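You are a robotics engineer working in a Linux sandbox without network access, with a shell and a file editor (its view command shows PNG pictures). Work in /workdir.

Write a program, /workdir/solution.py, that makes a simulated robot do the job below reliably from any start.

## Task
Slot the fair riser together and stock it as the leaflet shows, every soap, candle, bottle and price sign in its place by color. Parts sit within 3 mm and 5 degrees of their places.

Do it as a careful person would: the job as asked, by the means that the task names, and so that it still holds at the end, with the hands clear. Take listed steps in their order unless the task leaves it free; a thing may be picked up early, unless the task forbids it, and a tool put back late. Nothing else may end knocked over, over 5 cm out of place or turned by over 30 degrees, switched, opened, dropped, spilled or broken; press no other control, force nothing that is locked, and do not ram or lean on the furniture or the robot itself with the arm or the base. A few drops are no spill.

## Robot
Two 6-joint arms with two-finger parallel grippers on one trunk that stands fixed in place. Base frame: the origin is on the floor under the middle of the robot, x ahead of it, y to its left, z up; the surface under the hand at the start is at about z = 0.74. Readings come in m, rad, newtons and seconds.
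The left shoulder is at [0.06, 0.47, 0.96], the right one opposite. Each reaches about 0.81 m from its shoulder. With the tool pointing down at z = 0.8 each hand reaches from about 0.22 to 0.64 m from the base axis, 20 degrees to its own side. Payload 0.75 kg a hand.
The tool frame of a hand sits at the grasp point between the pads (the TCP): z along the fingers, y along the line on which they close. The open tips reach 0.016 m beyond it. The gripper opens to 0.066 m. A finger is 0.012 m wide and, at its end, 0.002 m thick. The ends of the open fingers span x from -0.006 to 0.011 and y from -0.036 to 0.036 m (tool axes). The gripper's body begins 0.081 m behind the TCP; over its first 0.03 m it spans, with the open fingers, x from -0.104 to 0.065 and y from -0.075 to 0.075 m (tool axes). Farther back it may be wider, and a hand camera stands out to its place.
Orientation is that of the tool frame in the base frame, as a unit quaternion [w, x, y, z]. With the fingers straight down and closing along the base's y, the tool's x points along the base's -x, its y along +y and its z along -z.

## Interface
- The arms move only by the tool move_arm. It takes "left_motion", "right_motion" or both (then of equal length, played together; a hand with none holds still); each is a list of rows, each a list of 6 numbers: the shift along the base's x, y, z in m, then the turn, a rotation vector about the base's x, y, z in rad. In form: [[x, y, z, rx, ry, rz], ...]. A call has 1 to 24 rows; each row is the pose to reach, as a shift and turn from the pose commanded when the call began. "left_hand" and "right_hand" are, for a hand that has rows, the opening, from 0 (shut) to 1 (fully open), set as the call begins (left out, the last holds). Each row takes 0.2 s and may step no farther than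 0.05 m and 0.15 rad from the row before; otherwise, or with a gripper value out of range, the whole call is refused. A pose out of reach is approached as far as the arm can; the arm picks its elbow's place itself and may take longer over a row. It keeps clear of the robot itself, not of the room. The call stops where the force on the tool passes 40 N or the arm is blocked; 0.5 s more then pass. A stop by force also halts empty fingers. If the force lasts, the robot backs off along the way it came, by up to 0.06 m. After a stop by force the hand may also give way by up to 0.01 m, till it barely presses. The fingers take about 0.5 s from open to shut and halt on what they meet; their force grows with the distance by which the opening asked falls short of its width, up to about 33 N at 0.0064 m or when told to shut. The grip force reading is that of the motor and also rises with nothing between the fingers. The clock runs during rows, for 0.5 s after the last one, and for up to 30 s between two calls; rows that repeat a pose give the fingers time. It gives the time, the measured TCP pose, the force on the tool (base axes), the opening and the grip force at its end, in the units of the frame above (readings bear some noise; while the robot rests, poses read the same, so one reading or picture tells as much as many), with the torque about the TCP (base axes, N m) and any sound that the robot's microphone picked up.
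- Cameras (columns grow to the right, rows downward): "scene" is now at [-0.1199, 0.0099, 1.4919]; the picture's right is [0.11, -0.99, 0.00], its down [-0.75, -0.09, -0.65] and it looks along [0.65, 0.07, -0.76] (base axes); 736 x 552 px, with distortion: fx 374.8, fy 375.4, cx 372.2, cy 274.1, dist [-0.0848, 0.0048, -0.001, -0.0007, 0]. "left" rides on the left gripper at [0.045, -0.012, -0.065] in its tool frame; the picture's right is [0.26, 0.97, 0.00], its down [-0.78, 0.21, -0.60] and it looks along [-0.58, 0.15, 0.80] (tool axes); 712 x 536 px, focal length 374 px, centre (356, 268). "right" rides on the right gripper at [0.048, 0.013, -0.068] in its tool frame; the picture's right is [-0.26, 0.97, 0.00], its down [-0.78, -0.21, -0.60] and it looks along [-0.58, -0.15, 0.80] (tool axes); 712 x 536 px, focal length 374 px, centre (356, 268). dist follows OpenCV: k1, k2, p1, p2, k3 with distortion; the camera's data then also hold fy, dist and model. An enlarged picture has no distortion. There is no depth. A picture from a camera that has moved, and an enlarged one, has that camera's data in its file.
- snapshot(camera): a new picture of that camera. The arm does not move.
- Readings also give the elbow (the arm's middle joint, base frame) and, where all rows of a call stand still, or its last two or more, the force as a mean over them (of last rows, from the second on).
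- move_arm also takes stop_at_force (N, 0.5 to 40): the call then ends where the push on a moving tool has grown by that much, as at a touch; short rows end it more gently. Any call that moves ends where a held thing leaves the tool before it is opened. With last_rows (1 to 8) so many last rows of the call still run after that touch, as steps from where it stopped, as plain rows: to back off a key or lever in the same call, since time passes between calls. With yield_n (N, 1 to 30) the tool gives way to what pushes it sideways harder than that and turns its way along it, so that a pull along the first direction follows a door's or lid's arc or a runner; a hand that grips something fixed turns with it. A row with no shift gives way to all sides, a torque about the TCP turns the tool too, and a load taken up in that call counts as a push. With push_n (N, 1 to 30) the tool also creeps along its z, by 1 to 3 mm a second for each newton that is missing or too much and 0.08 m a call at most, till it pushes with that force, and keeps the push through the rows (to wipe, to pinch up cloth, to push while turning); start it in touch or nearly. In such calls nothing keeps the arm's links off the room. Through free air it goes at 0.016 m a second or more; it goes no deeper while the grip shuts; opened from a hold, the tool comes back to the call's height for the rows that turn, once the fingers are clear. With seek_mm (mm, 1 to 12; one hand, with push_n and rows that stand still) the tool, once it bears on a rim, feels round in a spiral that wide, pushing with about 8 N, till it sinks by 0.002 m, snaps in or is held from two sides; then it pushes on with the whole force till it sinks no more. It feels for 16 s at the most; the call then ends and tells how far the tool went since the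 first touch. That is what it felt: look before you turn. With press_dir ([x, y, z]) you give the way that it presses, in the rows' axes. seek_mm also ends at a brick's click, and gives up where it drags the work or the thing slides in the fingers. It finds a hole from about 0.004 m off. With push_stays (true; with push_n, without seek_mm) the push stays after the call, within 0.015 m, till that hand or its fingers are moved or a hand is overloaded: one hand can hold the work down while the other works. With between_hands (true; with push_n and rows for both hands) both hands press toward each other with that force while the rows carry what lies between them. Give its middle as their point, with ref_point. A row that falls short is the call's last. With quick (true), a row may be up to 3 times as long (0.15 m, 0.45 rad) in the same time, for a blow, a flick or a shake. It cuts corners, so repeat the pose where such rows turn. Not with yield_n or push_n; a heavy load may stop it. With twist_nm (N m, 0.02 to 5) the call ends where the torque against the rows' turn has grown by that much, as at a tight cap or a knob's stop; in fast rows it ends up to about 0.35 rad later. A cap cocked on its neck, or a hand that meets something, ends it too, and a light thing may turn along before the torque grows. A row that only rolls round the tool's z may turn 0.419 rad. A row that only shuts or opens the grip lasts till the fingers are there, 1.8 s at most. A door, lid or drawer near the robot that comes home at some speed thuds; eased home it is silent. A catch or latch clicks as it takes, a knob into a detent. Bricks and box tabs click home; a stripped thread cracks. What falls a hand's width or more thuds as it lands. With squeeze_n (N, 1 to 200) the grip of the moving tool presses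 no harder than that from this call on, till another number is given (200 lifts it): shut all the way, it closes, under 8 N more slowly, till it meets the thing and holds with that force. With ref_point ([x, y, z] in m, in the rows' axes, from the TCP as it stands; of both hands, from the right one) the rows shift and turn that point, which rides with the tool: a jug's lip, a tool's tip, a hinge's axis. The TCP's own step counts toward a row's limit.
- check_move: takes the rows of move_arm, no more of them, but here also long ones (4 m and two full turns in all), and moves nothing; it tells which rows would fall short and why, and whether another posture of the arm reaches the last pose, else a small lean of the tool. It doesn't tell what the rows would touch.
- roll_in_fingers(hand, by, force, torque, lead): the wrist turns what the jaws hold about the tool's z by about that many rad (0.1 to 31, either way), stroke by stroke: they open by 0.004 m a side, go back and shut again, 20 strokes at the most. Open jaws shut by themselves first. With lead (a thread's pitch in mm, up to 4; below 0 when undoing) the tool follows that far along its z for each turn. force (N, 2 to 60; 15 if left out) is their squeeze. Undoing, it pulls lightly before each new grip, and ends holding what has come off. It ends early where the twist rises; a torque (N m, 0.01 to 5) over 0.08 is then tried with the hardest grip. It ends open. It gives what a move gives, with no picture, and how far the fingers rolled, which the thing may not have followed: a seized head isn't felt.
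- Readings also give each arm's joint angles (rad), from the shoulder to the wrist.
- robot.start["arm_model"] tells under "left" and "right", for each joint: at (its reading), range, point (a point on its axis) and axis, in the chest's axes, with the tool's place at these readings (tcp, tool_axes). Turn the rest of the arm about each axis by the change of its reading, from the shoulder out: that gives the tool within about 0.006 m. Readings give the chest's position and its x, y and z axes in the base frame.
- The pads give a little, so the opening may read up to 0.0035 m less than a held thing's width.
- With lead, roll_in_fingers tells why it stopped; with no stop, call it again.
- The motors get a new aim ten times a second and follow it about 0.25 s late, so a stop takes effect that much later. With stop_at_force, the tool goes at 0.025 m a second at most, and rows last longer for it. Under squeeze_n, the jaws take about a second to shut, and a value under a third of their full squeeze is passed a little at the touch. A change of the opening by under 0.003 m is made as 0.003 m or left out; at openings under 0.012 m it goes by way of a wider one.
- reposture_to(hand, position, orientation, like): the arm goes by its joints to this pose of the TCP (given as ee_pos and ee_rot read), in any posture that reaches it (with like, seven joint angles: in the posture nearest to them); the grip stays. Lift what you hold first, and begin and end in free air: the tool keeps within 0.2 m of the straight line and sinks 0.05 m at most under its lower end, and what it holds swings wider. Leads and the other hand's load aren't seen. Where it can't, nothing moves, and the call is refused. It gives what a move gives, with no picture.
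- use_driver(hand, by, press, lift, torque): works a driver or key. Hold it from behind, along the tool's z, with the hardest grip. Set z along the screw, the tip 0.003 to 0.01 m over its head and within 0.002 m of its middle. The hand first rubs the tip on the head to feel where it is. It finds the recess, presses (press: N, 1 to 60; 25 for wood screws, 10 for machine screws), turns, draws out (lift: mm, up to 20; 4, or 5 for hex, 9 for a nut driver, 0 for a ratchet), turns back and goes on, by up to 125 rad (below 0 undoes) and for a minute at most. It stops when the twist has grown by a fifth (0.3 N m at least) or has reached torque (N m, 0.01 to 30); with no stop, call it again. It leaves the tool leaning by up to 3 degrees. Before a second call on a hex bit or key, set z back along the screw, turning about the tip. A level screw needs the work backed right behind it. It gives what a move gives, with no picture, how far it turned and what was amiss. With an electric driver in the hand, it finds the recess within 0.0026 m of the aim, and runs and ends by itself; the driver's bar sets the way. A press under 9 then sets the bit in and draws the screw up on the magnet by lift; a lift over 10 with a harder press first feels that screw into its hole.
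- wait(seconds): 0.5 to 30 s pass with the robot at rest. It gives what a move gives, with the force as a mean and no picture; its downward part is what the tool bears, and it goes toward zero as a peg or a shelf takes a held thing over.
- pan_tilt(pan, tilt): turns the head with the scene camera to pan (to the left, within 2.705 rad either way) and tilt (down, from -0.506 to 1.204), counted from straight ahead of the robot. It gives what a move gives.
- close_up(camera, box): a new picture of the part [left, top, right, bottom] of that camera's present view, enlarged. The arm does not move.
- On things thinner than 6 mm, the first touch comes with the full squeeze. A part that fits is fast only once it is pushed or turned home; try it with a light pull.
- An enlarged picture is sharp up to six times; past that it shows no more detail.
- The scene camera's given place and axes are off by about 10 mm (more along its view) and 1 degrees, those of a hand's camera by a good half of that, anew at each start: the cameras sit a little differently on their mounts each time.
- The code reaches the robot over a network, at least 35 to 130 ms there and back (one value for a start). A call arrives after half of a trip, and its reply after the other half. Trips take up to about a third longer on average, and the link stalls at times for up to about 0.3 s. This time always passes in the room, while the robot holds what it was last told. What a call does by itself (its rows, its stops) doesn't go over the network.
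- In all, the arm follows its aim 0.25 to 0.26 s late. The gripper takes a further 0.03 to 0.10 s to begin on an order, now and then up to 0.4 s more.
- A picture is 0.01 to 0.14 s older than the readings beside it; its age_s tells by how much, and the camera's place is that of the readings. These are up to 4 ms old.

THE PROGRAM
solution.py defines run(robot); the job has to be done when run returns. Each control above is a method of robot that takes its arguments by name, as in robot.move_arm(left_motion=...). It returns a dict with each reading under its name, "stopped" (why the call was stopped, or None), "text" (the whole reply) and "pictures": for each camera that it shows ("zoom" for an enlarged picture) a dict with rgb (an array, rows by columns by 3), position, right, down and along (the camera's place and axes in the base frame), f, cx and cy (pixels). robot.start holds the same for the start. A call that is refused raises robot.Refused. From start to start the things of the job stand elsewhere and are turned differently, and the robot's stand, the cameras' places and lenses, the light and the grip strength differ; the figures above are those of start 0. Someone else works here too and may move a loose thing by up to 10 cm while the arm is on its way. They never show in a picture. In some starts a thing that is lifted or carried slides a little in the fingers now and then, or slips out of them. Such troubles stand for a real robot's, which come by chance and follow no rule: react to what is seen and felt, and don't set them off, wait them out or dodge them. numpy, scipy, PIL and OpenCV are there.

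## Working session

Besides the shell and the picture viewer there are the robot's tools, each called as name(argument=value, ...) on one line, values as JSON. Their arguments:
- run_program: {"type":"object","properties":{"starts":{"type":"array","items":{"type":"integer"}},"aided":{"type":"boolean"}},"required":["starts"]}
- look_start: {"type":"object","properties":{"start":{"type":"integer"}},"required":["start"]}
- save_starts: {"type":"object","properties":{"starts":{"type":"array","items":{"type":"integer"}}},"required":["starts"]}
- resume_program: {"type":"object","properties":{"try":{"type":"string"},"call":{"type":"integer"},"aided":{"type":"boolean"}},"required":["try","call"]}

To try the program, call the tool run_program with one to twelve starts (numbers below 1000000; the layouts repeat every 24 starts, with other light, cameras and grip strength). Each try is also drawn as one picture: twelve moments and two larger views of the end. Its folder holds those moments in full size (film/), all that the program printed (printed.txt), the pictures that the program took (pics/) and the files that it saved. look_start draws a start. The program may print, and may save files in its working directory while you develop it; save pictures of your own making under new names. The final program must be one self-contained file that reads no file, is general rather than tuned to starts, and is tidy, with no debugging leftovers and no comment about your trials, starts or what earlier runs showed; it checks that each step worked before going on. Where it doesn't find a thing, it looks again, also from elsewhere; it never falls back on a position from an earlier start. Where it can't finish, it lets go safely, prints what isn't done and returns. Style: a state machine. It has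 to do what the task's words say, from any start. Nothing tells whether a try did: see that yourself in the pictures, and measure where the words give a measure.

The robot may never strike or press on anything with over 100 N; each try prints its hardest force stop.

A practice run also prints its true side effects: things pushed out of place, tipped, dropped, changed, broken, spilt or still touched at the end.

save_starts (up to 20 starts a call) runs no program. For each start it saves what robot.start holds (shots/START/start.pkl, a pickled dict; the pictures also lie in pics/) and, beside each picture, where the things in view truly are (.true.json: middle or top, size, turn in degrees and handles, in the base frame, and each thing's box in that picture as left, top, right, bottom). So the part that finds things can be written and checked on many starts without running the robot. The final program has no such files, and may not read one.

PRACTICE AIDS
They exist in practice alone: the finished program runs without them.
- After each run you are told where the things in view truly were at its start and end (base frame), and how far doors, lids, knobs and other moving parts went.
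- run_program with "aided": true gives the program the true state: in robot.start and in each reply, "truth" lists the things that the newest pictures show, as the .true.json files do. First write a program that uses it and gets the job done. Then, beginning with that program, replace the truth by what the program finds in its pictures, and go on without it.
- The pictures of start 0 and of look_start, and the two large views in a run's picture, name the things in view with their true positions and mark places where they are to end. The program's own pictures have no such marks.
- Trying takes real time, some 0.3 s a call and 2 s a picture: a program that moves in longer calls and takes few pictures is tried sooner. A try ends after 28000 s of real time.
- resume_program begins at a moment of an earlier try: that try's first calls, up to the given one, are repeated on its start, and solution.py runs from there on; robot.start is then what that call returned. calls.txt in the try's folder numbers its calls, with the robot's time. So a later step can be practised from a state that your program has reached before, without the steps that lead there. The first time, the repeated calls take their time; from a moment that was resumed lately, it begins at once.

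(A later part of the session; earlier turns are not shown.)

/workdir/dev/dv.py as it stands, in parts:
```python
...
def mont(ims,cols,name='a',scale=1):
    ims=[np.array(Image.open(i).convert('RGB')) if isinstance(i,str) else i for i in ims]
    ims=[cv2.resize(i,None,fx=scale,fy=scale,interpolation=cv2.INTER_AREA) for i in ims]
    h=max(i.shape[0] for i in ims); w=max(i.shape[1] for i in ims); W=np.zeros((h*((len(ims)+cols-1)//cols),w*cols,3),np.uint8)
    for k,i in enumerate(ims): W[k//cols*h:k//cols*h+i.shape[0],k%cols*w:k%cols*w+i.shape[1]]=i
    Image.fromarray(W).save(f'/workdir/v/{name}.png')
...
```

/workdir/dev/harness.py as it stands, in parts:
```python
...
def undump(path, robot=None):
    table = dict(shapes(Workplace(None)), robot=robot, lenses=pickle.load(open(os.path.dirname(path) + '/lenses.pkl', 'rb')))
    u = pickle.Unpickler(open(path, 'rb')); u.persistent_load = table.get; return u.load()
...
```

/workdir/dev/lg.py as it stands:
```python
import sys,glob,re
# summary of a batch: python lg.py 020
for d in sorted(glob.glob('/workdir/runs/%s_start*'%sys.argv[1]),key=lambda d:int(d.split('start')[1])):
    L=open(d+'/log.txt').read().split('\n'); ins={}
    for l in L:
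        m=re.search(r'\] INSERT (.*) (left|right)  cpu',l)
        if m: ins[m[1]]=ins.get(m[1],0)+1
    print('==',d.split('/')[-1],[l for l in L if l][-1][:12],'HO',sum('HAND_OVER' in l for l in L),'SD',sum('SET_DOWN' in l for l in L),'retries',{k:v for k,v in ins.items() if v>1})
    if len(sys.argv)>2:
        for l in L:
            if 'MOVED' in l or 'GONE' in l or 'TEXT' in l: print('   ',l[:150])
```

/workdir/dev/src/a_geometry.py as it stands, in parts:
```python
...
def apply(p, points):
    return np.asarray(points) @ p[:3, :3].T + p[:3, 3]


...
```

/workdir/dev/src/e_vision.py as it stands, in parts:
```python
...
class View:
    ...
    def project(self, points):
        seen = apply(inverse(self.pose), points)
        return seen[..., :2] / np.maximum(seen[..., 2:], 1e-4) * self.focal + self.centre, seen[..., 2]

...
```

run_program(starts=[1,2,3,4,5,6,8,9,10,11,13,14])

```text
start 1: the program ran to its end; ended at 629 s after 494 calls; force stops 0; side effects: riser rail is still touched; picture: runs/020_start1/film.png
truly, at the start (base frame, m): riser base middle [0.55, 0.146, 0.756], turned -90.0 degrees; stepped side middle [0.518, -0.114, 0.861], turned 0.0 degrees; stepped side middle [0.518, -0.151, 0.861], turned 0.0 degrees; front rail middle [0.515, -0.044, 0.762], turned 0.0 degrees; header sign middle [0.515, -0.078, 0.777], turned 0.0 degrees; soap shelf middle [0.515, 0.444, 0.755], turned 0.0 degrees; pink guest soap middle [0.375, 0.061, 0.77], turned -90.0 degrees; green guest soap middle [0.375, 0.231, 0.77], turned -90.0 degrees; purple guest soap middle [0.351, 0.15, 0.77], turned -134.0 degrees; pink price sign middle [0.399, -0.209, 0.771], turned -90.0 degrees; candle shelf middle [0.548, 0.61, 0.753], turned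 -16.0 degrees; yellow travel candle middle [0.57, -0.33, 0.757], turned 0.0 degrees; red travel candle middle [0.651, -0.347, 0.757], turned 79.0 degrees; teal travel candle middle [0.451, -0.348, 0.757], turned 4.0 degrees; yellow price sign middle [0.363, -0.209, 0.771], turned -90.0 degrees; bottle shelf middle [0.515, 0.356, 0.755], turned 0.0 degrees
truly, at the end (base frame, m): riser base middle [0.549, 0.146, 0.756], turned -90.0 degrees; stepped side middle [0.549, 0.282, 0.865], turned 0.0 degrees; stepped side middle [0.549, 0.01, 0.865], turned 0.0 degrees; front rail middle [0.438, 0.144, 0.801], turned 90.0 degrees; header sign middle [0.661, 0.146, 0.964], turned -90.0 degrees; soap shelf middle [0.486, 0.145, 0.801], turned -90.0 degrees; pink guest soap middle [0.375, 0.061, 0.77], turned -90.0 degrees; green guest soap middle [0.375, 0.231, 0.77], turned -90.0 degrees; purple guest soap middle [0.351, 0.15, 0.77], turned -134.0 degrees; pink price sign middle [0.399, -0.209, 0.771], turned -90.0 degrees; candle shelf middle [0.551, 0.146, 0.837], turned -90.0 degrees; red travel candle middle [0.651, -0.347, 0.757], turned 79.0 degrees; teal travel candle middle [0.451, -0.348, 0.757], turned 4.0 degrees; yellow price sign middle [0.363, -0.209, 0.771], turned -90.0 degrees; bottle shelf middle [0.614, 0.146, 0.873], turned -90.0 degrees; blue salt bottle middle [0.674, -0.231, 0.78], turned -117.0 degrees
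173 plan: no way to pick up the bottle shelf
178 plan: no way to pick up the bottle shelf
184 plan: no way to pick up the bottle shelf
190 plan: no way to pick up the bottle shelf
434 align: the rail is not seen in the hand
444 align: the rail is not seen in the hand
454 align: the rail is not seen in the hand
464 align: the rail is not seen in the hand
474 align: the rail is not seen in the hand
484 align: the rail is not seen in the hand
494 align: the rail is not seen in the hand
seated 7

start 2: the program ran to its end; ended at 1142 s after 806 calls; force stops 1, the hardest at 40 N; side effects: none; picture: runs/020_start2/film.png
truly, at the start (base frame, m): riser base middle [0.513, 0.189, 0.756], turned -90.0 degrees; stepped side middle [0.48, -0.071, 0.861], turned 0.0 degrees; stepped side middle [0.48, -0.108, 0.861], turned 0.0 degrees; front rail middle [0.478, -0.001, 0.762], turned 0.0 degrees; header sign middle [0.478, -0.035, 0.777], turned 0.0 degrees; soap shelf middle [0.48, 0.487, 0.755], turned 0.0 degrees; pink guest soap middle [0.342, 0.09, 0.77], turned -3.0 degrees; green guest soap middle [0.339, 0.274, 0.77], turned -90.0 degrees; purple guest soap middle [0.339, 0.189, 0.77], turned -90.0 degrees; pink price sign middle [0.361, -0.166, 0.771], turned -90.0 degrees; candle shelf middle [0.47, 0.664, 0.751], turned -174.0 degrees; yellow travel candle middle [0.499, -0.224, 0.766], turned -90.0 degrees; red travel candle middle [0.569, -0.271, 0.762], turned -13.0 degrees; teal travel candle middle [0.413, -0.259, 0.764], turned -113.0 degrees; yellow price sign middle [0.325, -0.166, 0.771], turned -90.0 degrees; bottle shelf middle [0.479, 0.399, 0.755], turned 0.0 degrees
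truly, at the end (base frame, m): riser base middle [0.513, 0.189, 0.756], turned -90.0 degrees; stepped side middle [0.513, 0.053, 0.865], turned 0.0 degrees; stepped side middle [0.514, 0.325, 0.865], turned 0.0 degrees; front rail middle [0.402, 0.189, 0.776], turned -90.0 degrees; header sign middle [0.625, 0.188, 0.964], turned -90.0 degrees; soap shelf middle [0.451, 0.189, 0.801], turned -90.0 degrees; pink guest soap middle [0.452, 0.283, 0.823], turned 90.0 degrees; green guest soap middle [0.451, 0.22, 0.823], turned 91.0 degrees; purple guest soap middle [0.452, 0.157, 0.823], turned -90.0 degrees; pink price sign middle [0.449, 0.094, 0.819], turned -90.0 degrees; candle shelf middle [0.514, 0.189, 0.837], turned -90.0 degrees; yellow travel candle middle [0.515, 0.283, 0.855], turned 35.0 degrees; red travel candle middle [0.515, 0.22, 0.855], turned -174.0 degrees; teal travel candle middle [0.514, 0.159, 0.855], turned 22.0 degrees; yellow price sign middle [0.514, 0.093, 0.855], turned -90.0 degrees; bottle shelf middle [0.578, 0.188, 0.873], turned -90.0 degrees
307 approach: the blue bottle is not where it was
423 bring: the orange bottle is not seen in the hand
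439 release: the orange bottle has not stayed in its place
669 grasp: the left arm stopped: stopped in row 4 (left hand): the force on the tool passed its limit at 40 N (the readings are from after the stop); the commanded pose is now the measured one
seated 20

start 3: the program ran to its end; ended at 1368 s after 1017 calls; force stops 0; side effects: none; picture: runs/020_start3/film.png
truly, at the start (base frame, m): riser base middle [0.499, 0.196, 0.756], turned -90.0 degrees; stepped side middle [0.468, -0.064, 0.861], turned 0.0 degrees; stepped side middle [0.468, -0.101, 0.861], turned 0.0 degrees; front rail middle [0.465, 0.006, 0.762], turned 0.0 degrees; header sign middle [0.465, -0.028, 0.777], turned 0.0 degrees; soap shelf middle [0.465, 0.494, 0.755], turned 0.0 degrees; pink guest soap middle [0.325, 0.111, 0.77], turned -90.0 degrees; green guest soap middle [0.311, 0.305, 0.77], turned 44.0 degrees; purple guest soap middle [0.305, 0.245, 0.77], turned 92.0 degrees; pink price sign middle [0.349, -0.159, 0.771], turned -90.0 degrees; candle shelf middle [0.465, 0.582, 0.755], turned 0.0 degrees; yellow travel candle middle [0.487, -0.217, 0.766], turned -90.0 degrees; red travel candle middle [0.549, -0.289, 0.757], turned -88.0 degrees; teal travel candle middle [0.408, -0.261, 0.762], turned 137.0 degrees; yellow price sign middle [0.313, -0.159, 0.771], turned -90.0 degrees; bottle shelf middle [0.465, 0.406, 0.755], turned 0.0 degrees
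truly, at the end (base frame, m): riser base middle [0.5, 0.196, 0.756], turned -90.0 degrees; stepped side middle [0.5, 0.332, 0.865], turned 0.0 degrees; stepped side middle [0.501, 0.06, 0.865], turned 0.0 degrees; front rail middle [0.389, 0.196, 0.776], turned -90.0 degrees; header sign middle [0.611, 0.196, 0.964], turned 90.0 degrees; soap shelf middle [0.437, 0.196, 0.801], turned -90.0 degrees; pink guest soap middle [0.438, 0.29, 0.823], turned -90.0 degrees; green guest soap middle [0.438, 0.227, 0.823], turned -90.0 degrees; purple guest soap middle [0.438, 0.164, 0.823], turned 90.0 degrees; pink price sign middle [0.438, 0.101, 0.819], turned -90.0 degrees; candle shelf middle [0.501, 0.196, 0.837], turned -90.0 degrees; yellow travel candle middle [0.502, 0.29, 0.855], turned -32.0 degrees; red travel candle middle [0.502, 0.228, 0.855], turned 26.0 degrees; teal travel candle middle [0.502, 0.165, 0.855], turned -65.0 degrees; yellow price sign middle [0.501, 0.101, 0.855], turned -91.0 degrees; bottle shelf middle [0.566, 0.196, 0.873], turned -90.0 degrees
184 plan: no way to pick up the bottle shelf
189 plan: no way to pick up the bottle shelf
565 bring: the left arm stopped: stopped in row 6 (left hand): the held thing left the tool; the commanded pose is now the measured one
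seated 20

start 4: the program ran to its end; ended at 271 s after 222 calls; force stops 0; side effects: none; picture: runs/020_start4/film.png
truly, at the start (base frame, m): riser base middle [0.5, 0.096, 0.756], turned -90.0 degrees; stepped side middle [0.468, -0.164, 0.861], turned 0.0 degrees; stepped side middle [0.468, -0.201, 0.861], turned 0.0 degrees; front rail middle [0.465, -0.094, 0.762], turned 0.0 degrees; header sign middle [0.465, -0.128, 0.777], turned 0.0 degrees; soap shelf middle [0.465, 0.394, 0.755], turned 0.0 degrees; pink guest soap middle [0.325, 0.011, 0.77], turned -90.0 degrees; green guest soap middle [0.325, 0.181, 0.77], turned -90.0 degrees; purple guest soap middle [0.279, 0.106, 0.766], turned 3.0 degrees; pink price sign middle [0.349, -0.259, 0.771], turned -90.0 degrees; candle shelf middle [0.465, 0.482, 0.755], turned 0.0 degrees; yellow travel candle middle [0.462, -0.343, 0.766], turned -110.0 degrees; red travel candle middle [0.532, -0.393, 0.757], turned -12.0 degrees; teal travel candle middle [0.383, -0.358, 0.762], turned 175.0 degrees; yellow price sign middle [0.313, -0.259, 0.771], turned -90.0 degrees; bottle shelf middle [0.465, 0.306, 0.755], turned 0.0 degrees
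truly, at the end (base frame, m): riser base middle [0.5, 0.096, 0.756], turned -90.0 degrees; stepped side middle [0.501, 0.232, 0.866], turned 0.0 degrees; stepped side middle [0.501, -0.04, 0.865], turned 0.0 degrees; front rail middle [0.465, -0.094, 0.762], turned 0.0 degrees; header sign middle [0.465, -0.128, 0.777], turned 0.0 degrees; soap shelf middle [0.486, 0.368, 0.755], turned 1.0 degrees; pink guest soap middle [0.325, 0.011, 0.77], turned -90.0 degrees; green guest soap middle [0.325, 0.181, 0.77], turned -90.0 degrees; purple guest soap middle [0.279, 0.106, 0.766], turned 3.0 degrees; pink price sign middle [0.349, -0.259, 0.771], turned -90.0 degrees; candle shelf middle [0.502, 0.096, 0.837], turned -90.0 degrees; yellow travel candle middle [0.462, -0.343, 0.766], turned -110.0 degrees; red travel candle middle [0.532, -0.393, 0.757], turned -12.0 degrees; teal travel candle middle [0.383, -0.358, 0.762], turned 175.0 degrees; yellow price sign middle [0.313, -0.259, 0.771], turned -90.0 degrees; bottle shelf middle [0.465, 0.306, 0.755], turned 0.0 degrees
120 grasp: the fingers have missed the soap shelf
129 plan: no way to pick up the soap shelf
175 plan: no way to pick up the bottle shelf
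180 plan: no way to pick up the bottle shelf
186 plan: no way to pick up the soap shelf
192 plan: no way to pick up the soap shelf
198 plan: no way to pick up the bottle shelf
204 plan: no way to pick up the bottle shelf
210 plan: no way to pick up the soap shelf
216 plan: no way to pick up the soap shelf
222 plan: no way to pick up the bottle shelf
seated 4

start 5: the program ran to its end; ended at 1640 s after 1239 calls; force stops 0; side effects: none; picture: runs/020_start5/film.png
truly, at the start (base frame, m): riser base middle [0.45, 0.146, 0.756], turned -90.0 degrees; stepped side middle [0.418, -0.114, 0.861], turned 0.0 degrees; stepped side middle [0.418, -0.151, 0.861], turned 0.0 degrees; front rail middle [0.415, -0.044, 0.762], turned 0.0 degrees; header sign middle [0.415, -0.078, 0.777], turned 0.0 degrees; soap shelf middle [0.395, 0.437, 0.755], turned 0.0 degrees; pink guest soap middle [0.275, 0.061, 0.77], turned -90.0 degrees; green guest soap middle [0.266, 0.222, 0.77], turned 16.0 degrees; purple guest soap middle [0.278, 0.129, 0.77], turned -124.0 degrees; pink price sign middle [0.299, -0.209, 0.771], turned -90.0 degrees; candle shelf middle [0.437, 0.61, 0.753], turned 29.0 degrees; yellow travel candle middle [0.431, -0.307, 0.763], turned 99.0 degrees; red travel candle middle [0.516, -0.291, 0.766], turned 55.0 degrees; teal travel candle middle [0.334, -0.344, 0.757], turned 134.0 degrees; yellow price sign middle [0.263, -0.209, 0.771], turned -90.0 degrees; bottle shelf middle [0.415, 0.356, 0.755], turned 0.0 degrees
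truly, at the end (base frame, m): riser base middle [0.451, 0.145, 0.756], turned -90.0 degrees; stepped side middle [0.452, 0.281, 0.865], turned 0.0 degrees; stepped side middle [0.452, 0.009, 0.865], turned 0.0 degrees; front rail middle [0.341, 0.144, 0.776], turned -90.0 degrees; header sign middle [0.564, 0.144, 0.964], turned 90.0 degrees; soap shelf middle [0.39, 0.145, 0.801], turned -90.0 degrees; pink guest soap middle [0.39, 0.239, 0.823], turned -90.0 degrees; green guest soap middle [0.39, 0.176, 0.823], turned -89.0 degrees; purple guest soap middle [0.391, 0.113, 0.823], turned 90.0 degrees; pink price sign middle [0.39, 0.05, 0.819], turned -90.0 degrees; candle shelf middle [0.454, 0.145, 0.837], turned -90.0 degrees; yellow travel candle middle [0.454, 0.239, 0.855], turned 54.0 degrees; red travel candle middle [0.454, 0.177, 0.855], turned 161.0 degrees; teal travel candle middle [0.454, 0.113, 0.855], turned -67.0 degrees; yellow price sign middle [0.454, 0.05, 0.855], turned -90.0 degrees; bottle shelf middle [0.517, 0.144, 0.873], turned -90.0 degrees
288 insert: the soap shelf does not go in
443 insert: the soap shelf does not go in
603 plan: no way to pick up the bottle shelf
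750 grasp: the fingers have missed the blue bottle
seated 20

start 6: the program ran to its end; ended at 1502 s after 1191 calls; force stops 0; side effects: none; picture: runs/020_start6/film.png
truly, at the start (base frame, m): riser base middle [0.444, 0.054, 0.756], turned -91.0 degrees; stepped side middle [0.408, -0.206, 0.861], turned -1.0 degrees; stepped side middle [0.407, -0.243, 0.861], turned -1.0 degrees; front rail middle [0.406, -0.136, 0.762], turned -1.0 degrees; header sign middle [0.405, -0.17, 0.777], turned -1.0 degrees; soap shelf middle [0.415, 0.352, 0.755], turned -1.0 degrees; pink guest soap middle [0.261, -0.002, 0.77], turned -128.0 degrees; green guest soap middle [0.228, 0.128, 0.761], turned 83.0 degrees; purple guest soap middle [0.244, 0.061, 0.77], turned -50.0 degrees; pink price sign middle [0.287, -0.298, 0.771], turned -91.0 degrees; candle shelf middle [0.409, 0.52, 0.753], turned -161.0 degrees; yellow travel candle middle [0.486, -0.375, 0.766], turned -135.0 degrees; red travel candle middle [0.581, -0.434, 0.757], turned 44.0 degrees; teal travel candle middle [0.342, -0.448, 0.757], turned 70.0 degrees; yellow price sign middle [0.251, -0.298, 0.771], turned -91.0 degrees; bottle shelf middle [0.413, 0.264, 0.755], turned -1.0 degrees
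truly, at the end (base frame, m): riser base middle [0.445, 0.053, 0.756], turned -91.0 degrees; stepped side middle [0.448, 0.19, 0.865], turned -1.0 degrees; stepped side middle [0.443, -0.082, 0.865], turned -1.0 degrees; front rail middle [0.334, 0.056, 0.776], turned 89.0 degrees; header sign middle [0.557, 0.051, 0.964], turned -91.0 degrees; soap shelf middle [0.383, 0.055, 0.801], turned -91.0 degrees; pink guest soap middle [0.385, 0.149, 0.823], turned -91.0 degrees; green guest soap middle [0.383, 0.087, 0.823], turned -91.0 degrees; purple guest soap middle [0.383, 0.025, 0.823], turned -92.0 degrees; pink price sign middle [0.38, -0.04, 0.819], turned 89.0 degrees; candle shelf middle [0.447, 0.054, 0.837], turned -91.0 degrees; yellow travel candle middle [0.448, 0.149, 0.855], turned -53.0 degrees; red travel candle middle [0.447, 0.086, 0.855], turned 120.0 degrees; teal travel candle middle [0.446, 0.022, 0.855], turned -141.0 degrees; yellow price sign middle [0.445, -0.041, 0.855], turned 89.0 degrees; bottle shelf middle [0.511, 0.053, 0.873], turned -91.0 degrees
331 insert: the soap shelf does not go in
449 bring: the left arm stopped: stopped in row 5 (left hand): the held thing left the tool; the commanded pose is now the measured one
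seated 20

start 8: the program ran to its end; ended at 878 s after 680 calls; force stops 0; side effects: none; picture: runs/020_start8/film.png
truly, at the start (base frame, m): riser base middle [0.45, 0.096, 0.756], turned -90.0 degrees; stepped side middle [0.418, -0.164, 0.861], turned 0.0 degrees; stepped side middle [0.418, -0.201, 0.861], turned 0.0 degrees; front rail middle [0.415, -0.094, 0.762], turned 0.0 degrees; header sign middle [0.415, -0.128, 0.777], turned 0.0 degrees; soap shelf middle [0.415, 0.394, 0.755], turned 0.0 degrees; pink guest soap middle [0.265, 0.022, 0.77], turned 38.0 degrees; green guest soap middle [0.272, 0.205, 0.77], turned -28.0 degrees; purple guest soap middle [0.234, 0.106, 0.767], turned 171.0 degrees; pink price sign middle [0.299, -0.259, 0.771], turned -90.0 degrees; candle shelf middle [0.405, 0.474, 0.755], turned 2.0 degrees; yellow travel candle middle [0.456, -0.367, 0.761], turned 77.0 degrees; red travel candle middle [0.558, -0.324, 0.766], turned -124.0 degrees; teal travel candle middle [0.361, -0.355, 0.763], turned -92.0 degrees; yellow price sign middle [0.263, -0.259, 0.771], turned -90.0 degrees; bottle shelf middle [0.415, 0.306, 0.755], turned 0.0 degrees
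truly, at the end (base frame, m): riser base middle [0.45, 0.096, 0.756], turned -90.0 degrees; stepped side middle [0.45, 0.232, 0.865], turned 0.0 degrees; stepped side middle [0.451, -0.04, 0.865], turned 0.0 degrees; front rail middle [0.339, 0.096, 0.776], turned 90.0 degrees; header sign middle [0.562, 0.096, 0.964], turned 90.0 degrees; soap shelf middle [0.388, 0.096, 0.801], turned -90.0 degrees; pink guest soap middle [0.389, 0.19, 0.823], turned 90.0 degrees; green guest soap middle [0.388, 0.127, 0.823], turned -90.0 degrees; purple guest soap middle [0.388, 0.064, 0.823], turned -90.0 degrees; pink price sign middle [0.388, 0.001, 0.819], turned -90.0 degrees; candle shelf middle [0.451, 0.096, 0.837], turned -90.0 degrees; yellow travel candle middle [0.451, 0.191, 0.855], turned -161.0 degrees; red travel candle middle [0.451, 0.128, 0.855], turned -37.0 degrees; teal travel candle middle [0.452, 0.066, 0.855], turned 39.0 degrees; yellow price sign middle [0.452, 0.001, 0.855], turned -90.0 degrees; bottle shelf middle [0.515, 0.096, 0.873], turned -90.0 degrees
279 approach: the blue bottle is not where it was
seated 20

start 9: the program ran to its end; ended at 1341 s after 918 calls; force stops 1, the hardest at 40 N; side effects: none; picture: runs/020_start9/film.png
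truly, at the start (base frame, m): riser base middle [0.5, 0.246, 0.756], turned -90.0 degrees; stepped side middle [0.468, -0.014, 0.861], turned 0.0 degrees; stepped side middle [0.468, -0.051, 0.861], turned 0.0 degrees; front rail middle [0.465, 0.056, 0.762], turned 0.0 degrees; header sign middle [0.465, 0.022, 0.777], turned 0.0 degrees; soap shelf middle [0.465, 0.544, 0.755], turned 0.0 degrees; pink guest soap middle [0.304, 0.144, 0.77], turned 47.0 degrees; green guest soap middle [0.325, 0.331, 0.77], turned -90.0 degrees; purple guest soap middle [0.298, 0.246, 0.77], turned -88.0 degrees; pink price sign middle [0.349, -0.109, 0.771], turned -90.0 degrees; candle shelf middle [0.487, 0.641, 0.755], turned -177.0 degrees; yellow travel candle middle [0.478, -0.238, 0.757], turned 88.0 degrees; red travel candle middle [0.566, -0.225, 0.757], turned -138.0 degrees; teal travel candle middle [0.373, -0.192, 0.766], turned -30.0 degrees; yellow price sign middle [0.313, -0.109, 0.771], turned -90.0 degrees; bottle shelf middle [0.465, 0.456, 0.755], turned 0.0 degrees
truly, at the end (base frame, m): riser base middle [0.5, 0.246, 0.756], turned -90.0 degrees; stepped side middle [0.5, 0.382, 0.865], turned 0.0 degrees; stepped side middle [0.5, 0.11, 0.865], turned 0.0 degrees; front rail middle [0.389, 0.246, 0.776], turned -90.0 degrees; header sign middle [0.61, 0.246, 0.964], turned 90.0 degrees; soap shelf middle [0.437, 0.245, 0.801], turned -90.0 degrees; pink guest soap middle [0.436, 0.341, 0.823], turned -90.0 degrees; green guest soap middle [0.438, 0.277, 0.823], turned -90.0 degrees; purple guest soap middle [0.436, 0.214, 0.823], turned -90.0 degrees; pink price sign middle [0.352, -0.108, 0.771], turned -90.0 degrees; candle shelf middle [0.5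, 0.245, 0.837], turned -90.0 degrees; yellow travel candle middle [0.501, 0.339, 0.855], turned -25.0 degrees; red travel candle middle [0.501, 0.277, 0.855], turned -158.0 degrees; teal travel candle middle [0.5, 0.214, 0.855], turned 60.0 degrees; yellow price sign middle [0.342, -0.15, 0.757], turned 154.0 degrees; bottle shelf middle [0.565, 0.246, 0.873], turned -90.0 degrees
390 approach: the orange bottle is not where it was
395 inspect: the orange bottle is not seen in the hand
398 inspect: the orange bottle is not seen in the hand
401 inspect: the orange bottle is not seen in the hand
419 grasp: the right arm stopped: stopped in row 1 (right hand): the force on the tool passed its limit at 40 N (the readings are from after the stop); the commanded pose is now the measured one
509 locate: the red candle is not found
546 locate: the red candle is not found
622 locate: the red candle is not found
893 approach: the yellow sign is not where it was
907 approach: the yellow sign is not where it was
918 approach: the pink sign is not where it was
seated 18

start 10: the program ran to its end; ended at 1089 s after 839 calls; force stops 0; side effects: none; picture: runs/020_start10/film.png
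truly, at the start (base frame, m): riser base middle [0.45, 0.146, 0.756], turned -90.0 degrees; stepped side middle [0.418, -0.114, 0.861], turned 0.0 degrees; stepped side middle [0.418, -0.151, 0.861], turned 0.0 degrees; front rail middle [0.415, -0.044, 0.762], turned 0.0 degrees; header sign middle [0.415, -0.078, 0.777], turned 0.0 degrees; soap shelf middle [0.415, 0.444, 0.755], turned 0.0 degrees; pink guest soap middle [0.224, 0.083, 0.765], turned 144.0 degrees; green guest soap middle [0.248, 0.222, 0.77], turned 122.0 degrees; purple guest soap middle [0.235, 0.149, 0.768], turned 155.0 degrees; pink price sign middle [0.299, -0.209, 0.771], turned -90.0 degrees; candle shelf middle [0.44, 0.55, 0.755], turned 172.0 degrees; yellow travel candle middle [0.409, -0.352, 0.757], turned 0.0 degrees; red travel candle middle [0.511, -0.323, 0.757], turned -87.0 degrees; teal travel candle middle [0.359, -0.267, 0.766], turned -90.0 degrees; yellow price sign middle [0.263, -0.209, 0.771], turned -90.0 degrees; bottle shelf middle [0.415, 0.356, 0.755], turned 0.0 degrees
truly, at the end (base frame, m): riser base middle [0.45, 0.146, 0.756], turned -90.0 degrees; stepped side middle [0.45, 0.282, 0.865], turned 0.0 degrees; stepped side middle [0.45, 0.01, 0.865], turned 0.0 degrees; front rail middle [0.339, 0.147, 0.776], turned -90.0 degrees; header sign middle [0.561, 0.146, 0.964], turned 90.0 degrees; soap shelf middle [0.388, 0.146, 0.801], turned -90.0 degrees; pink guest soap middle [0.388, 0.241, 0.823], turned -90.0 degrees; green guest soap middle [0.388, 0.177, 0.823], turned 90.0 degrees; purple guest soap middle [0.388, 0.114, 0.823], turned -90.0 degrees; pink price sign middle [0.388, 0.051, 0.819], turned -90.0 degrees; candle shelf middle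 [0.451, 0.146, 0.837], turned -90.0 degrees; yellow travel candle middle [0.451, 0.24, 0.855], turned -42.0 degrees; red travel candle middle [0.451, 0.178, 0.855], turned 103.0 degrees; teal travel candle middle [0.45, 0.114, 0.855], turned 131.0 degrees; yellow price sign middle [0.451, 0.051, 0.855], turned -90.0 degrees; bottle shelf middle [0.515, 0.146, 0.873], turned -90.0 degrees
seated 20

start 11: the program ran to its end; ended at 1125 s after 825 calls; force stops 1, the hardest at 42 N; side effects: none; picture: runs/020_start11/film.png
truly, at the start (base frame, m): riser base middle [0.456, 0.18, 0.756], turned -91.0 degrees; stepped side middle [0.423, -0.08, 0.861], turned -1.0 degrees; stepped side middle [0.422, -0.117, 0.861], turned -1.0 degrees; front rail middle [0.42, -0.01, 0.762], turned -1.0 degrees; header sign middle [0.42, -0.044, 0.777], turned -1.0 degrees; soap shelf middle [0.424, 0.478, 0.755], turned -1.0 degrees; pink guest soap middle [0.261, 0.13, 0.77], turned -164.0 degrees; green guest soap middle [0.259, 0.302, 0.77], turned -178.0 degrees; purple guest soap middle [0.282, 0.182, 0.77], turned -91.0 degrees; pink price sign middle [0.303, -0.174, 0.771], turned -91.0 degrees; candle shelf middle [0.432, 0.589, 0.755], turned 14.0 degrees; yellow travel candle middle [0.44, -0.233, 0.766], turned -91.0 degrees; red travel candle middle [0.555, -0.258, 0.766], turned 24.0 degrees; teal travel candle middle [0.301, -0.347, 0.757], turned 31.0 degrees; yellow price sign middle [0.267, -0.173, 0.771], turned -91.0 degrees; bottle shelf middle [0.424, 0.39, 0.755], turned -1.0 degrees
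truly, at the end (base frame, m): riser base middle [0.457, 0.18, 0.756], turned -91.0 degrees; stepped side middle [0.456, 0.043, 0.865], turned -1.0 degrees; stepped side middle [0.459, 0.315, 0.865], turned -1.0 degrees; front rail middle [0.347, 0.18, 0.776], turned -91.0 degrees; header sign middle [0.569, 0.178, 0.964], turned -91.0 degrees; soap shelf middle [0.394, 0.18, 0.801], turned -91.0 degrees; pink guest soap middle [0.396, 0.274, 0.823], turned 89.0 degrees; green guest soap middle [0.395, 0.211, 0.823], turned 89.0 degrees; purple guest soap middle [0.394, 0.148, 0.823], turned -91.0 degrees; pink price sign middle [0.394, 0.085, 0.819], turned -91.0 degrees; candle shelf middle [0.458, 0.18, 0.837], turned -90.0 degrees; yellow travel candle middle [0.46, 0.274, 0.855], turned -63.0 degrees; red travel candle middle [0.459, 0.211, 0.855], turned -177.0 degrees; teal travel candle middle [0.458, 0.149, 0.855], turned -155.0 degrees; yellow price sign middle [0.458, 0.085, 0.855], turned -91.0 degrees; bottle shelf middle [0.522, 0.179, 0.873], turned -91.0 degrees
180 grasp: the left arm stopped: stopped in row 3 (left hand): the force on the tool passed its limit at 42 N (the readings are from after the stop); the commanded pose is now the measured one
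seated 20

start 13: the program ran to its end; ended at 1330 s after 995 calls; force stops 0; side effects: none; picture: runs/020_start13/film.png
truly, at the start (base frame, m): riser base middle [0.507, 0.2, 0.756], turned -91.0 degrees; stepped side middle [0.469, -0.059, 0.861], turned -1.0 degrees; stepped side middle [0.468, -0.096, 0.861], turned -1.0 degrees; front rail middle [0.468, 0.011, 0.762], turned -1.0 degrees; header sign middle [0.467, -0.023, 0.777], turned -1.0 degrees; soap shelf middle [0.48, 0.499, 0.755], turned -1.0 degrees; pink guest soap middle [0.322, 0.143, 0.77], turned 158.0 degrees; green guest soap middle [0.321, 0.268, 0.77], turned 165.0 degrees; purple guest soap middle [0.332, 0.205, 0.77], turned -91.0 degrees; pink price sign middle [0.348, -0.151, 0.771], turned -91.0 degrees; candle shelf middle [0.462, 0.652, 0.754], turned 153.0 degrees; yellow travel candle middle [0.509, -0.28, 0.757], turned 87.0 degrees; red travel candle middle [0.584, -0.294, 0.757], turned 172.0 degrees; teal travel candle middle [0.381, -0.285, 0.757], turned -87.0 degrees; yellow price sign middle [0.312, -0.15, 0.771], turned -91.0 degrees; bottle shelf middle [0.478, 0.411, 0.755], turned -1.0 degrees
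truly, at the end (base frame, m): riser base middle [0.507, 0.2, 0.756], turned -91.0 degrees; stepped side middle [0.511, 0.336, 0.865], turned -1.0 degrees; stepped side middle [0.504, 0.064, 0.865], turned -1.0 degrees; front rail middle [0.396, 0.203, 0.776], turned -91.0 degrees; header sign middle [0.619, 0.197, 0.964], turned 89.0 degrees; soap shelf middle [0.444, 0.201, 0.801], turned -91.0 degrees; pink guest soap middle [0.446, 0.296, 0.823], turned -90.0 degrees; green guest soap middle [0.445, 0.232, 0.823], turned 88.0 degrees; purple guest soap middle [0.443, 0.169, 0.823], turned 89.0 degrees; pink price sign middle [0.442, 0.106, 0.819], turned -91.0 degrees; candle shelf middle [0.509, 0.2, 0.837], turned -91.0 degrees; yellow travel candle middle [0.512, 0.294, 0.855], turned 156.0 degrees; red travel candle middle [0.511, 0.231, 0.855], turned 43.0 degrees; teal travel candle middle [0.508, 0.167, 0.855], turned -70.0 degrees; yellow price sign middle [0.507, 0.103, 0.855], turned -91.0 degrees; bottle shelf middle [0.572, 0.198, 0.873], turned -91.0 degrees
917 release: the yellow sign has not stayed in its place
seated 20

start 14: the program ran to its end; ended at 1215 s after 908 calls; force stops 0; side effects: none; picture: runs/020_start14/film.png
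truly, at the start (base frame, m): riser base middle [0.443, 0.163, 0.756], turned -89.0 degrees; stepped side middle [0.417, -0.098, 0.861], turned 1.0 degrees; stepped side middle [0.417, -0.135, 0.861], turned 1.0 degrees; front rail middle [0.412, -0.028, 0.762], turned 1.0 degrees; header sign middle [0.413, -0.062, 0.777], turned 1.0 degrees; soap shelf middle [0.403, 0.46, 0.755], turned 1.0 degrees; pink guest soap middle [0.276, 0.045, 0.77], turned -78.0 degrees; green guest soap middle [0.268, 0.283, 0.77], turned 83.0 degrees; purple guest soap middle [0.268, 0.178, 0.77], turned -86.0 degrees; pink price sign middle [0.299, -0.195, 0.771], turned -89.0 degrees; candle shelf middle [0.402, 0.548, 0.755], turned 1.0 degrees; yellow travel candle middle [0.452, -0.288, 0.763], turned 166.0 degrees; red travel candle middle [0.584, -0.246, 0.766], turned 90.0 degrees; teal travel candle middle [0.356, -0.317, 0.757], turned -10.0 degrees; yellow price sign middle [0.263, -0.196, 0.771], turned -89.0 degrees; bottle shelf middle [0.405, 0.372, 0.755], turned 1.0 degrees
truly, at the end (base frame, m): riser base middle [0.444, 0.163, 0.756], turned -89.0 degrees; stepped side middle [0.442, 0.299, 0.865], turned 1.0 degrees; stepped side middle [0.446, 0.027, 0.865], turned 1.0 degrees; front rail middle [0.333, 0.161, 0.776], turned -89.0 degrees; header sign middle [0.555, 0.164, 0.964], turned 91.0 degrees; soap shelf middle [0.381, 0.162, 0.801], turned -89.0 degrees; pink guest soap middle [0.38, 0.256, 0.823], turned -89.0 degrees; green guest soap middle [0.381, 0.193, 0.823], turned 91.0 degrees; purple guest soap middle [0.381, 0.13, 0.823], turned -88.0 degrees; pink price sign middle [0.383, 0.067, 0.819], turned -89.0 degrees; candle shelf middle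 [0.445, 0.163, 0.837], turned -89.0 degrees; yellow travel candle middle [0.444, 0.257, 0.855], turned -21.0 degrees; red travel candle middle [0.445, 0.195, 0.855], turned -81.0 degrees; teal travel candle middle [0.445, 0.132, 0.855], turned 127.0 degrees; yellow price sign middle [0.446, 0.066, 0.855], turned -89.0 degrees; bottle shelf middle [0.509, 0.164, 0.873], turned -89.0 degrees
132 grasp: the left arm stopped: stopped in row 3 (left hand): the held thing left the tool; the commanded pose is now the measured one
428 align: the orange bottle is not seen in the hand
534 bring: the left arm stopped: stopped in row 5 (left hand): the held thing left the tool; the commanded pose is now the measured one
596 bring: the right arm stopped: stopped in row 4 (right hand): the held thing left the tool; the commanded pose is now the measured one
820 release: the yellow sign has not stayed in its place
seated 20
```

```bash
cd /workdir/dev; python lg.py 020; cat > ends.py <<'E'
from dv import *
import re
ims=[]
for d in sorted(glob.glob('/workdir/runs/%s_start*'%sys.argv[1]),key=lambda d:int(d.split('start')[1])):
    if len(sys.argv)>2 and d.split('start')[1] not in sys.argv[2:]: continue
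    f=sorted(glob.glob(d+'/k*.pkl'))[-1]; w,views,things,k=undump(f); v=views[0]; v.rgb=cv2.imdecode(v.rgb,1)
    u=v.project(apply(w.base.pose,[[0,0,0.11]]))[0][0].astype(int); im=np.pad(v.rgb,((300,300),(300,300),(0,0)))[u[1]+300-170:u[1]+300+190,u[0]+300-210:u[0]+300+210].copy()
    cv2.putText(im,d.split('start')[1],(5,25),0,0.8,(255,0,255),2); ims.append(im)
mont(ims,4,scale=0.85)
E
python ends.py 020
```

```text
== 020_start1 [ 494   628] HO 2 SD 1 retries {'header': 8}
== 020_start2 [ 806  1142] HO 5 SD 5 retries {'rail': 2}
== 020_start3 [1017  1367] HO 5 SD 6 retries {'header': 6, 'rail': 2, 'purple soap': 2}
== 020_start4 [ 222   271] HO 1 SD 0 retries {}
== 020_start5 [1239  1640] HO 3 SD 3 retries {'soap shelf': 22, 'blue bottle': 2}
== 020_start6 [1191  1501] HO 3 SD 0 retries {'left side': 3, 'soap shelf': 11, 'bottle shelf': 3, 'rail': 3, 'yellow sign': 2, 'pink sign': 2}
== 020_start8 [ 680   878] HO 3 SD 1 retries {'right side': 2}
== 020_start9 [ 918  1341] HO 3 SD 4 retries {'rail': 2}
== 020_start10 [ 839  1089] HO 3 SD 4 retries {'right side': 3, 'rail': 2}
== 020_start11 [ 825  1124] HO 2 SD 4 retries {'header': 6}
== 020_start13 [ 995  1330] HO 4 SD 6 retries {'soap shelf': 2, 'rail': 2, 'white bottle': 2, 'blue sign': 2, 'yellow sign': 2}
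== 020_start14 [ 908  1215] HO 5 SD 3 retries {'right side': 2, 'yellow sign': 2}
```

View /workdir/v/a.png

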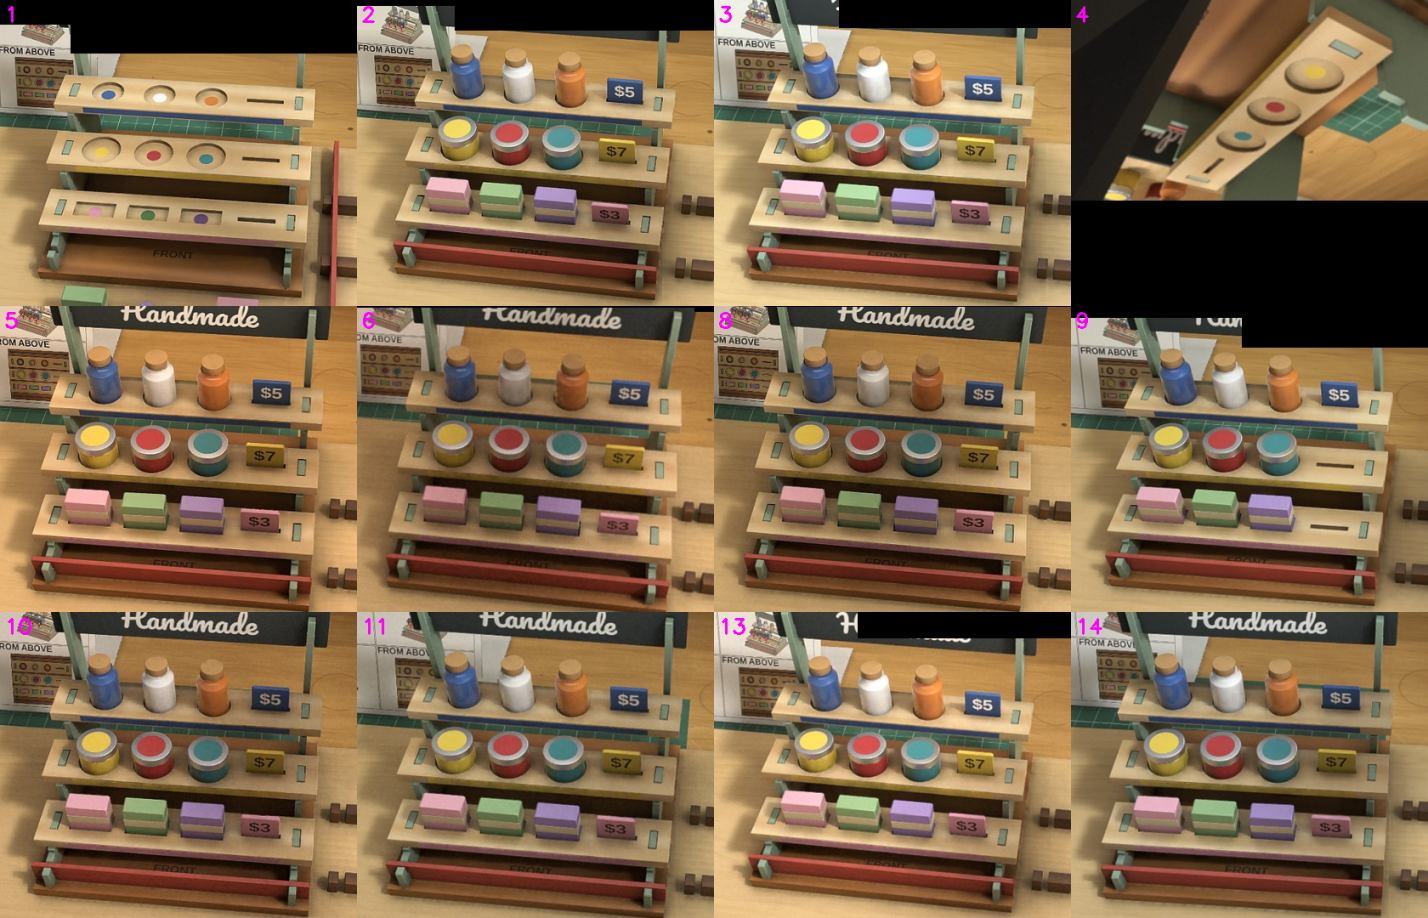

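```bash
cd /workdir/dev; cat > ex.sh <<'E'
#!/bin/bash
# ex.sh run_start from to [grep -v pattern]
awk -F'[][ ]+' -v a=$2 -v b=$3 '$2>=a && $2<=b' /workdir/runs/$1/log.txt | grep -v "letters\|CHOOSE\|${4:-zzzz}" | sed 's/ cpu.*//; s/observe \([0-9.]*\)s/obs/; s/  */ /g; s/(the readings.*//; s/; the commanded.*//' | cut -c1-${W:-170}
E
chmod +x ex.sh; python lg.py 020 v | grep -v "^    \[   7" | sed 's/  */ /g' | cut -c1-130 | grep -v "retries" | grep -v TEXT | head -0; for s in 2 3 4 5 6 8 9 10 11 13 14; do echo == $s; grep "MOVED\|GONE" ../runs/020_start$s/log.txt | sed 's/  */ /g' | cut -c1-110 | head -12; done
```

```text
== 2
[ 311 416] seek blbo 0.31 MOVED 57
== 3
== 4
[ 126 160] seek sosh 0.91 MOVED 33
== 5
[ 13 17] seek blbo 0.18 MOVED 23
[ 16 24] seek blbo 0.42 MOVED 7
[ 756 946] seek blbo 0.35 MOVED 28 reca 0.15 MOVED 19
[ 759 953] seek blbo 0.22 MOVED 9
[ 966 1256] seek reca 0.50 MOVED 11
== 6
== 8
[ 13 17] seek yeca 0.44 MOVED 4
[ 287 365] seek blbo 0.28 LY MOVED 25
== 9
[ 13 15] seek orbo 0.35 MOVED 9
[ 22 27] seek orbo 0.31 MOVED 9
[ 412 561] seek orbo 0.33 MOVED 61 yesi 0.38 LY MOVED 46 pisi 0.54 MOVED 7
[ 426 587] seek reca 0.00 GONE
[ 474 657] seek reca 0.00 GONE
[ 477 663] seek reca 0.00 GONE
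[ 479 666] seek reca 0.00 GONE
[ 481 668] seek reca 0.00 GONE
[ 483 671] seek reca 0.00 GONE
[ 487 680] seek reca 0.00 GONE
[ 490 687] seek reca 0.00 GONE
[ 493 694] seek reca 0.00 GONE
== 10
== 11
[ 13 15] seek blbo 0.51 orbo 0.46 MOVED 15
[ 187 254] seek bosh 0.85 MOVED 50
== 13
[ 113 152] seek orbo 0.63 MOVED 57
== 14
[ 10 12] seek orbo 0.18 LY MOVED 78
[ 13 15] seek orbo 0.39 MOVED 272
[ 125 154] seek whbo 0.54 MOVED 933
[ 541 728] seek reca 0.00 GONE
[ 546 736] seek reca 0.27 LY MOVED 4
```

```bash
cd /workdir/dev; ./ex.sh 020_start3 558 578 "move\|TEXT"; echo; ./ex.sh 020_start6 442 462 "move\|TEXT"; echo;  ./ex.sh 020_start14 126 145 "move\|TEXT"; echo; ./ex.sh 020_start14 528 548 "move\|TEXT"; echo; ./ex.sh 020_start14 590 610 "move\|TEXT"
```

```text
[ 560 714] obs q0.66 l:0.66/243 key 0.66/152 orange bottle(-0.4 -0.2 1.4 |0.8 -0.0 -4.3)
[ 560 714] GRASP orange bottle left 
[ 564 720] ROUTE orange bottle left 
[ 564 720] BRING orange bottle left 
[ 565 723] PRINT bring: the left arm stopped: stopped in row 6 (left hand): the held thing left the tool
[ 565 723] RECOVER orange bottle left 
[ 567 725] REVIEW orange bottle left 
[ 572 730] obs q0.75 S:0.86/987 
[ 572 730] seek orbo 0.37
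[ 572 730] LOCATE orange bottle left 
[ 575 736] obs q0.74 r:0.74/330 right(-0.6 0.1 0.8 |-0.1 0.1 -0.0)
[ 575 736] seek orbo 0.29
[ 575 736] obs q0.52 r:0.70/422 key 0.52/97 orange bottle(0.0 0.1 -0.1 |-0.0 0.0 0.3)
[ 575 736] PLAN orange bottle left 
[ 575 736] pick left cost 0.6 at [ 0. 0. 33.] z [-0.35 -0.35 -0.87] y [ 0.71 -0.71 0. ] 0.3s
[ 576 741] APPROACH orange bottle left at [ 0. 0. 33.] z [-0.35 -0.35 -0.87] y [ 0.71 -0.71 0. ]

[ 444 512] obs q0.62 l:0.83/541 key 0.95/347 bottle shelf(0.3 0.1 -0.2 |0.0 0.2 -0.0) left(-0.0 0.1 -0.7 |0.0 -0.2 0.1)
[ 444 512] GRASP bottle shelf left 
[ 448 520] ROUTE bottle shelf left 
[ 448 520] BRING bottle shelf left 
[ 449 523] PRINT bring: the left arm stopped: stopped in row 5 (left hand): the held thing left the tool
[ 449 523] RECOVER bottle shelf left 
[ 451 526] REVIEW bottle shelf left 
[ 456 529] obs q0.75 S:0.83/926 
[ 456 529] seek bosh 0.86
[ 456 529] LOCATE bottle shelf left 
[ 459 534] obs q0.75 l:0.81/339 left(-0.2 -0.2 0.6 |-0.1 -0.0 0.0)
[ 459 534] seek bosh 0.73
[ 459 534] obs q0.80 l:0.87/572 key 0.95/233 bottle shelf(-0.0 0.0 -0.0 |0.0 -0.0 0.0)
[ 459 534] PLAN bottle shelf left 
[ 459 534] pick left cost 9.7 at [-65. 0. 10.] z [ 0. 0. -1.] y [ 0. -1. 0.] 0.4s
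[ 459 534] APPROACH bottle shelf left at [-65. 0. 10.] z [ 0. 0. -1.] y [ 0. -1. 0.]

[ 128 159] obs q0.93 l:0.94/624 key 0.95/270 soap shelf(0.1 0.1 -0.2 |0.0 -0.0 -0.0) left(0.4 0.1 0.1 |-0.0 -0.1 0.2)
[ 128 159] GRASP soap shelf left 
[ 132 165] PRINT grasp: the left arm stopped: stopped in row 3 (left hand): the held thing left the tool
[ 132 165] RECOVER soap shelf left 
[ 134 168] REVIEW soap shelf left 
[ 139 171] obs q0.75 S:0.85/950 
[ 139 171] seek sosh 0.87
[ 139 171] LOCATE soap shelf left 
[ 142 176] obs q0.75 l:0.90/603 
[ 142 176] seek sosh 0.84
[ 142 176] obs q0.91 l:0.91/818 key 0.92/215 soap shelf(-0.0 -0.0 0.0 |0.0 -0.0 -0.0)
[ 142 176] PLAN soap shelf left 
[ 142 176] pick left cost 2.8 at [ 0. 0. 10.] z [ 0. 0. -1.] y [0. 1. 0.] 0.0s
[ 142 176] APPROACH soap shelf left at [ 0. 0. 10.] z [ 0. 0. -1.] y [0. 1. 0.]
[ 145 179] obs q0.92 l:0.94/635 key 0.96/274 soap shelf(0.0 0.1 0.0 |-0.0 0.0 0.0)
[ 145 179] GRASP soap shelf left 

[ 529 713] obs q0.73 l:0.79/402 key 0.83/223 red candle(0.8 2.4 1.1 |0.1 0.1 0.1) left(0.6 -0.8 -0.0 |-0.1 -0.1 0.1)
[ 529 713] GRASP red candle left 
[ 533 718] ROUTE red candle left 
[ 533 718] BRING red candle left 
[ 534 720] PRINT bring: the left arm stopped: stopped in row 5 (left hand): the held thing left the tool
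[ 534 720] RECOVER red candle left 
[ 536 723] REVIEW red candle left 
[ 541 728] obs q0.75 S:0.85/985 
[ 541 728] seek reca 0.00 GONE
[ 541 728] LOCATE red candle left 
[ 544 734] obs q0.75 r:0.75/595 right(-0.0 -0.1 0.5 |-0.2 -0.1 0.0)
[ 544 734] seek reca 0.17 LY
[ 546 736] obs q0.71 r:0.71/506 right(-0.3 -0.3 -0.1 |-0.1 0.0 0.0)
[ 546 736] seek reca 0.27 LY MOVED 4
[ 546 736] obs q0.72 r:0.73/585 key 0.78/82 red candle(0.0 0.0 -0.1 |-1.5 -0.9 -0.1)
[ 546 736] PLAN red candle left 
[ 546 736] pick right cost 5.7 at [ 3. 10. 17.] z [ 0.71 -0.71 0. ] y [0. 0. 1.] 0.5s
[ 546 736] APPROACH red candle right at [ 3. 10. 17.] z [ 0.71 -0.71 0. ] y [0. 0. 1.]

[ 591 806] obs q0.75 r:0.83/226 key 0.84/201 teal candle(-0.3 0.5 1.0 |-0.1 0.1 -0.0)
[ 591 806] GRASP teal candle right 
[ 595 811] ROUTE teal candle right 
[ 595 811] BRING teal candle right 
[ 596 813] PRINT bring: the right arm stopped: stopped in row 4 (right hand): the held thing left the tool
[ 596 813] RECOVER teal candle right 
[ 598 816] REVIEW teal candle right 
[ 603 819] obs q0.75 S:0.85/960 
[ 603 819] seek teca 0.64
[ 603 819] LOCATE teal candle right 
[ 606 824] obs q0.75 r:0.90/62 right(0.6 0.1 -0.2 |0.0 -0.1 0.1)
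[ 606 824] seek teca 0.42
[ 606 824] obs q0.81 r:0.84/214 key 0.81/152 teal candle(0.0 0.1 0.1 |0.0 0.0 0.2)
[ 606 824] PLAN teal candle right 
[ 606 824] pick right cost 2.0 at [ 0. 0. 24.] z [ 0.61 0.35 -0.71] y [-0.5 0.87 0. ] 0.2s
[ 606 824] APPROACH teal candle right at [ 0. 0. 24.] z [ 0.61 0.35 -0.71] y [-0.5 0.87 0. ]
[ 609 831] obs q0.73 r:0.75/189 key 0.73/166 teal candle(-0.1 -0.9 0.1 |-0.0 0.1 0.8)
[ 609 831] GRASP teal candle right 
```

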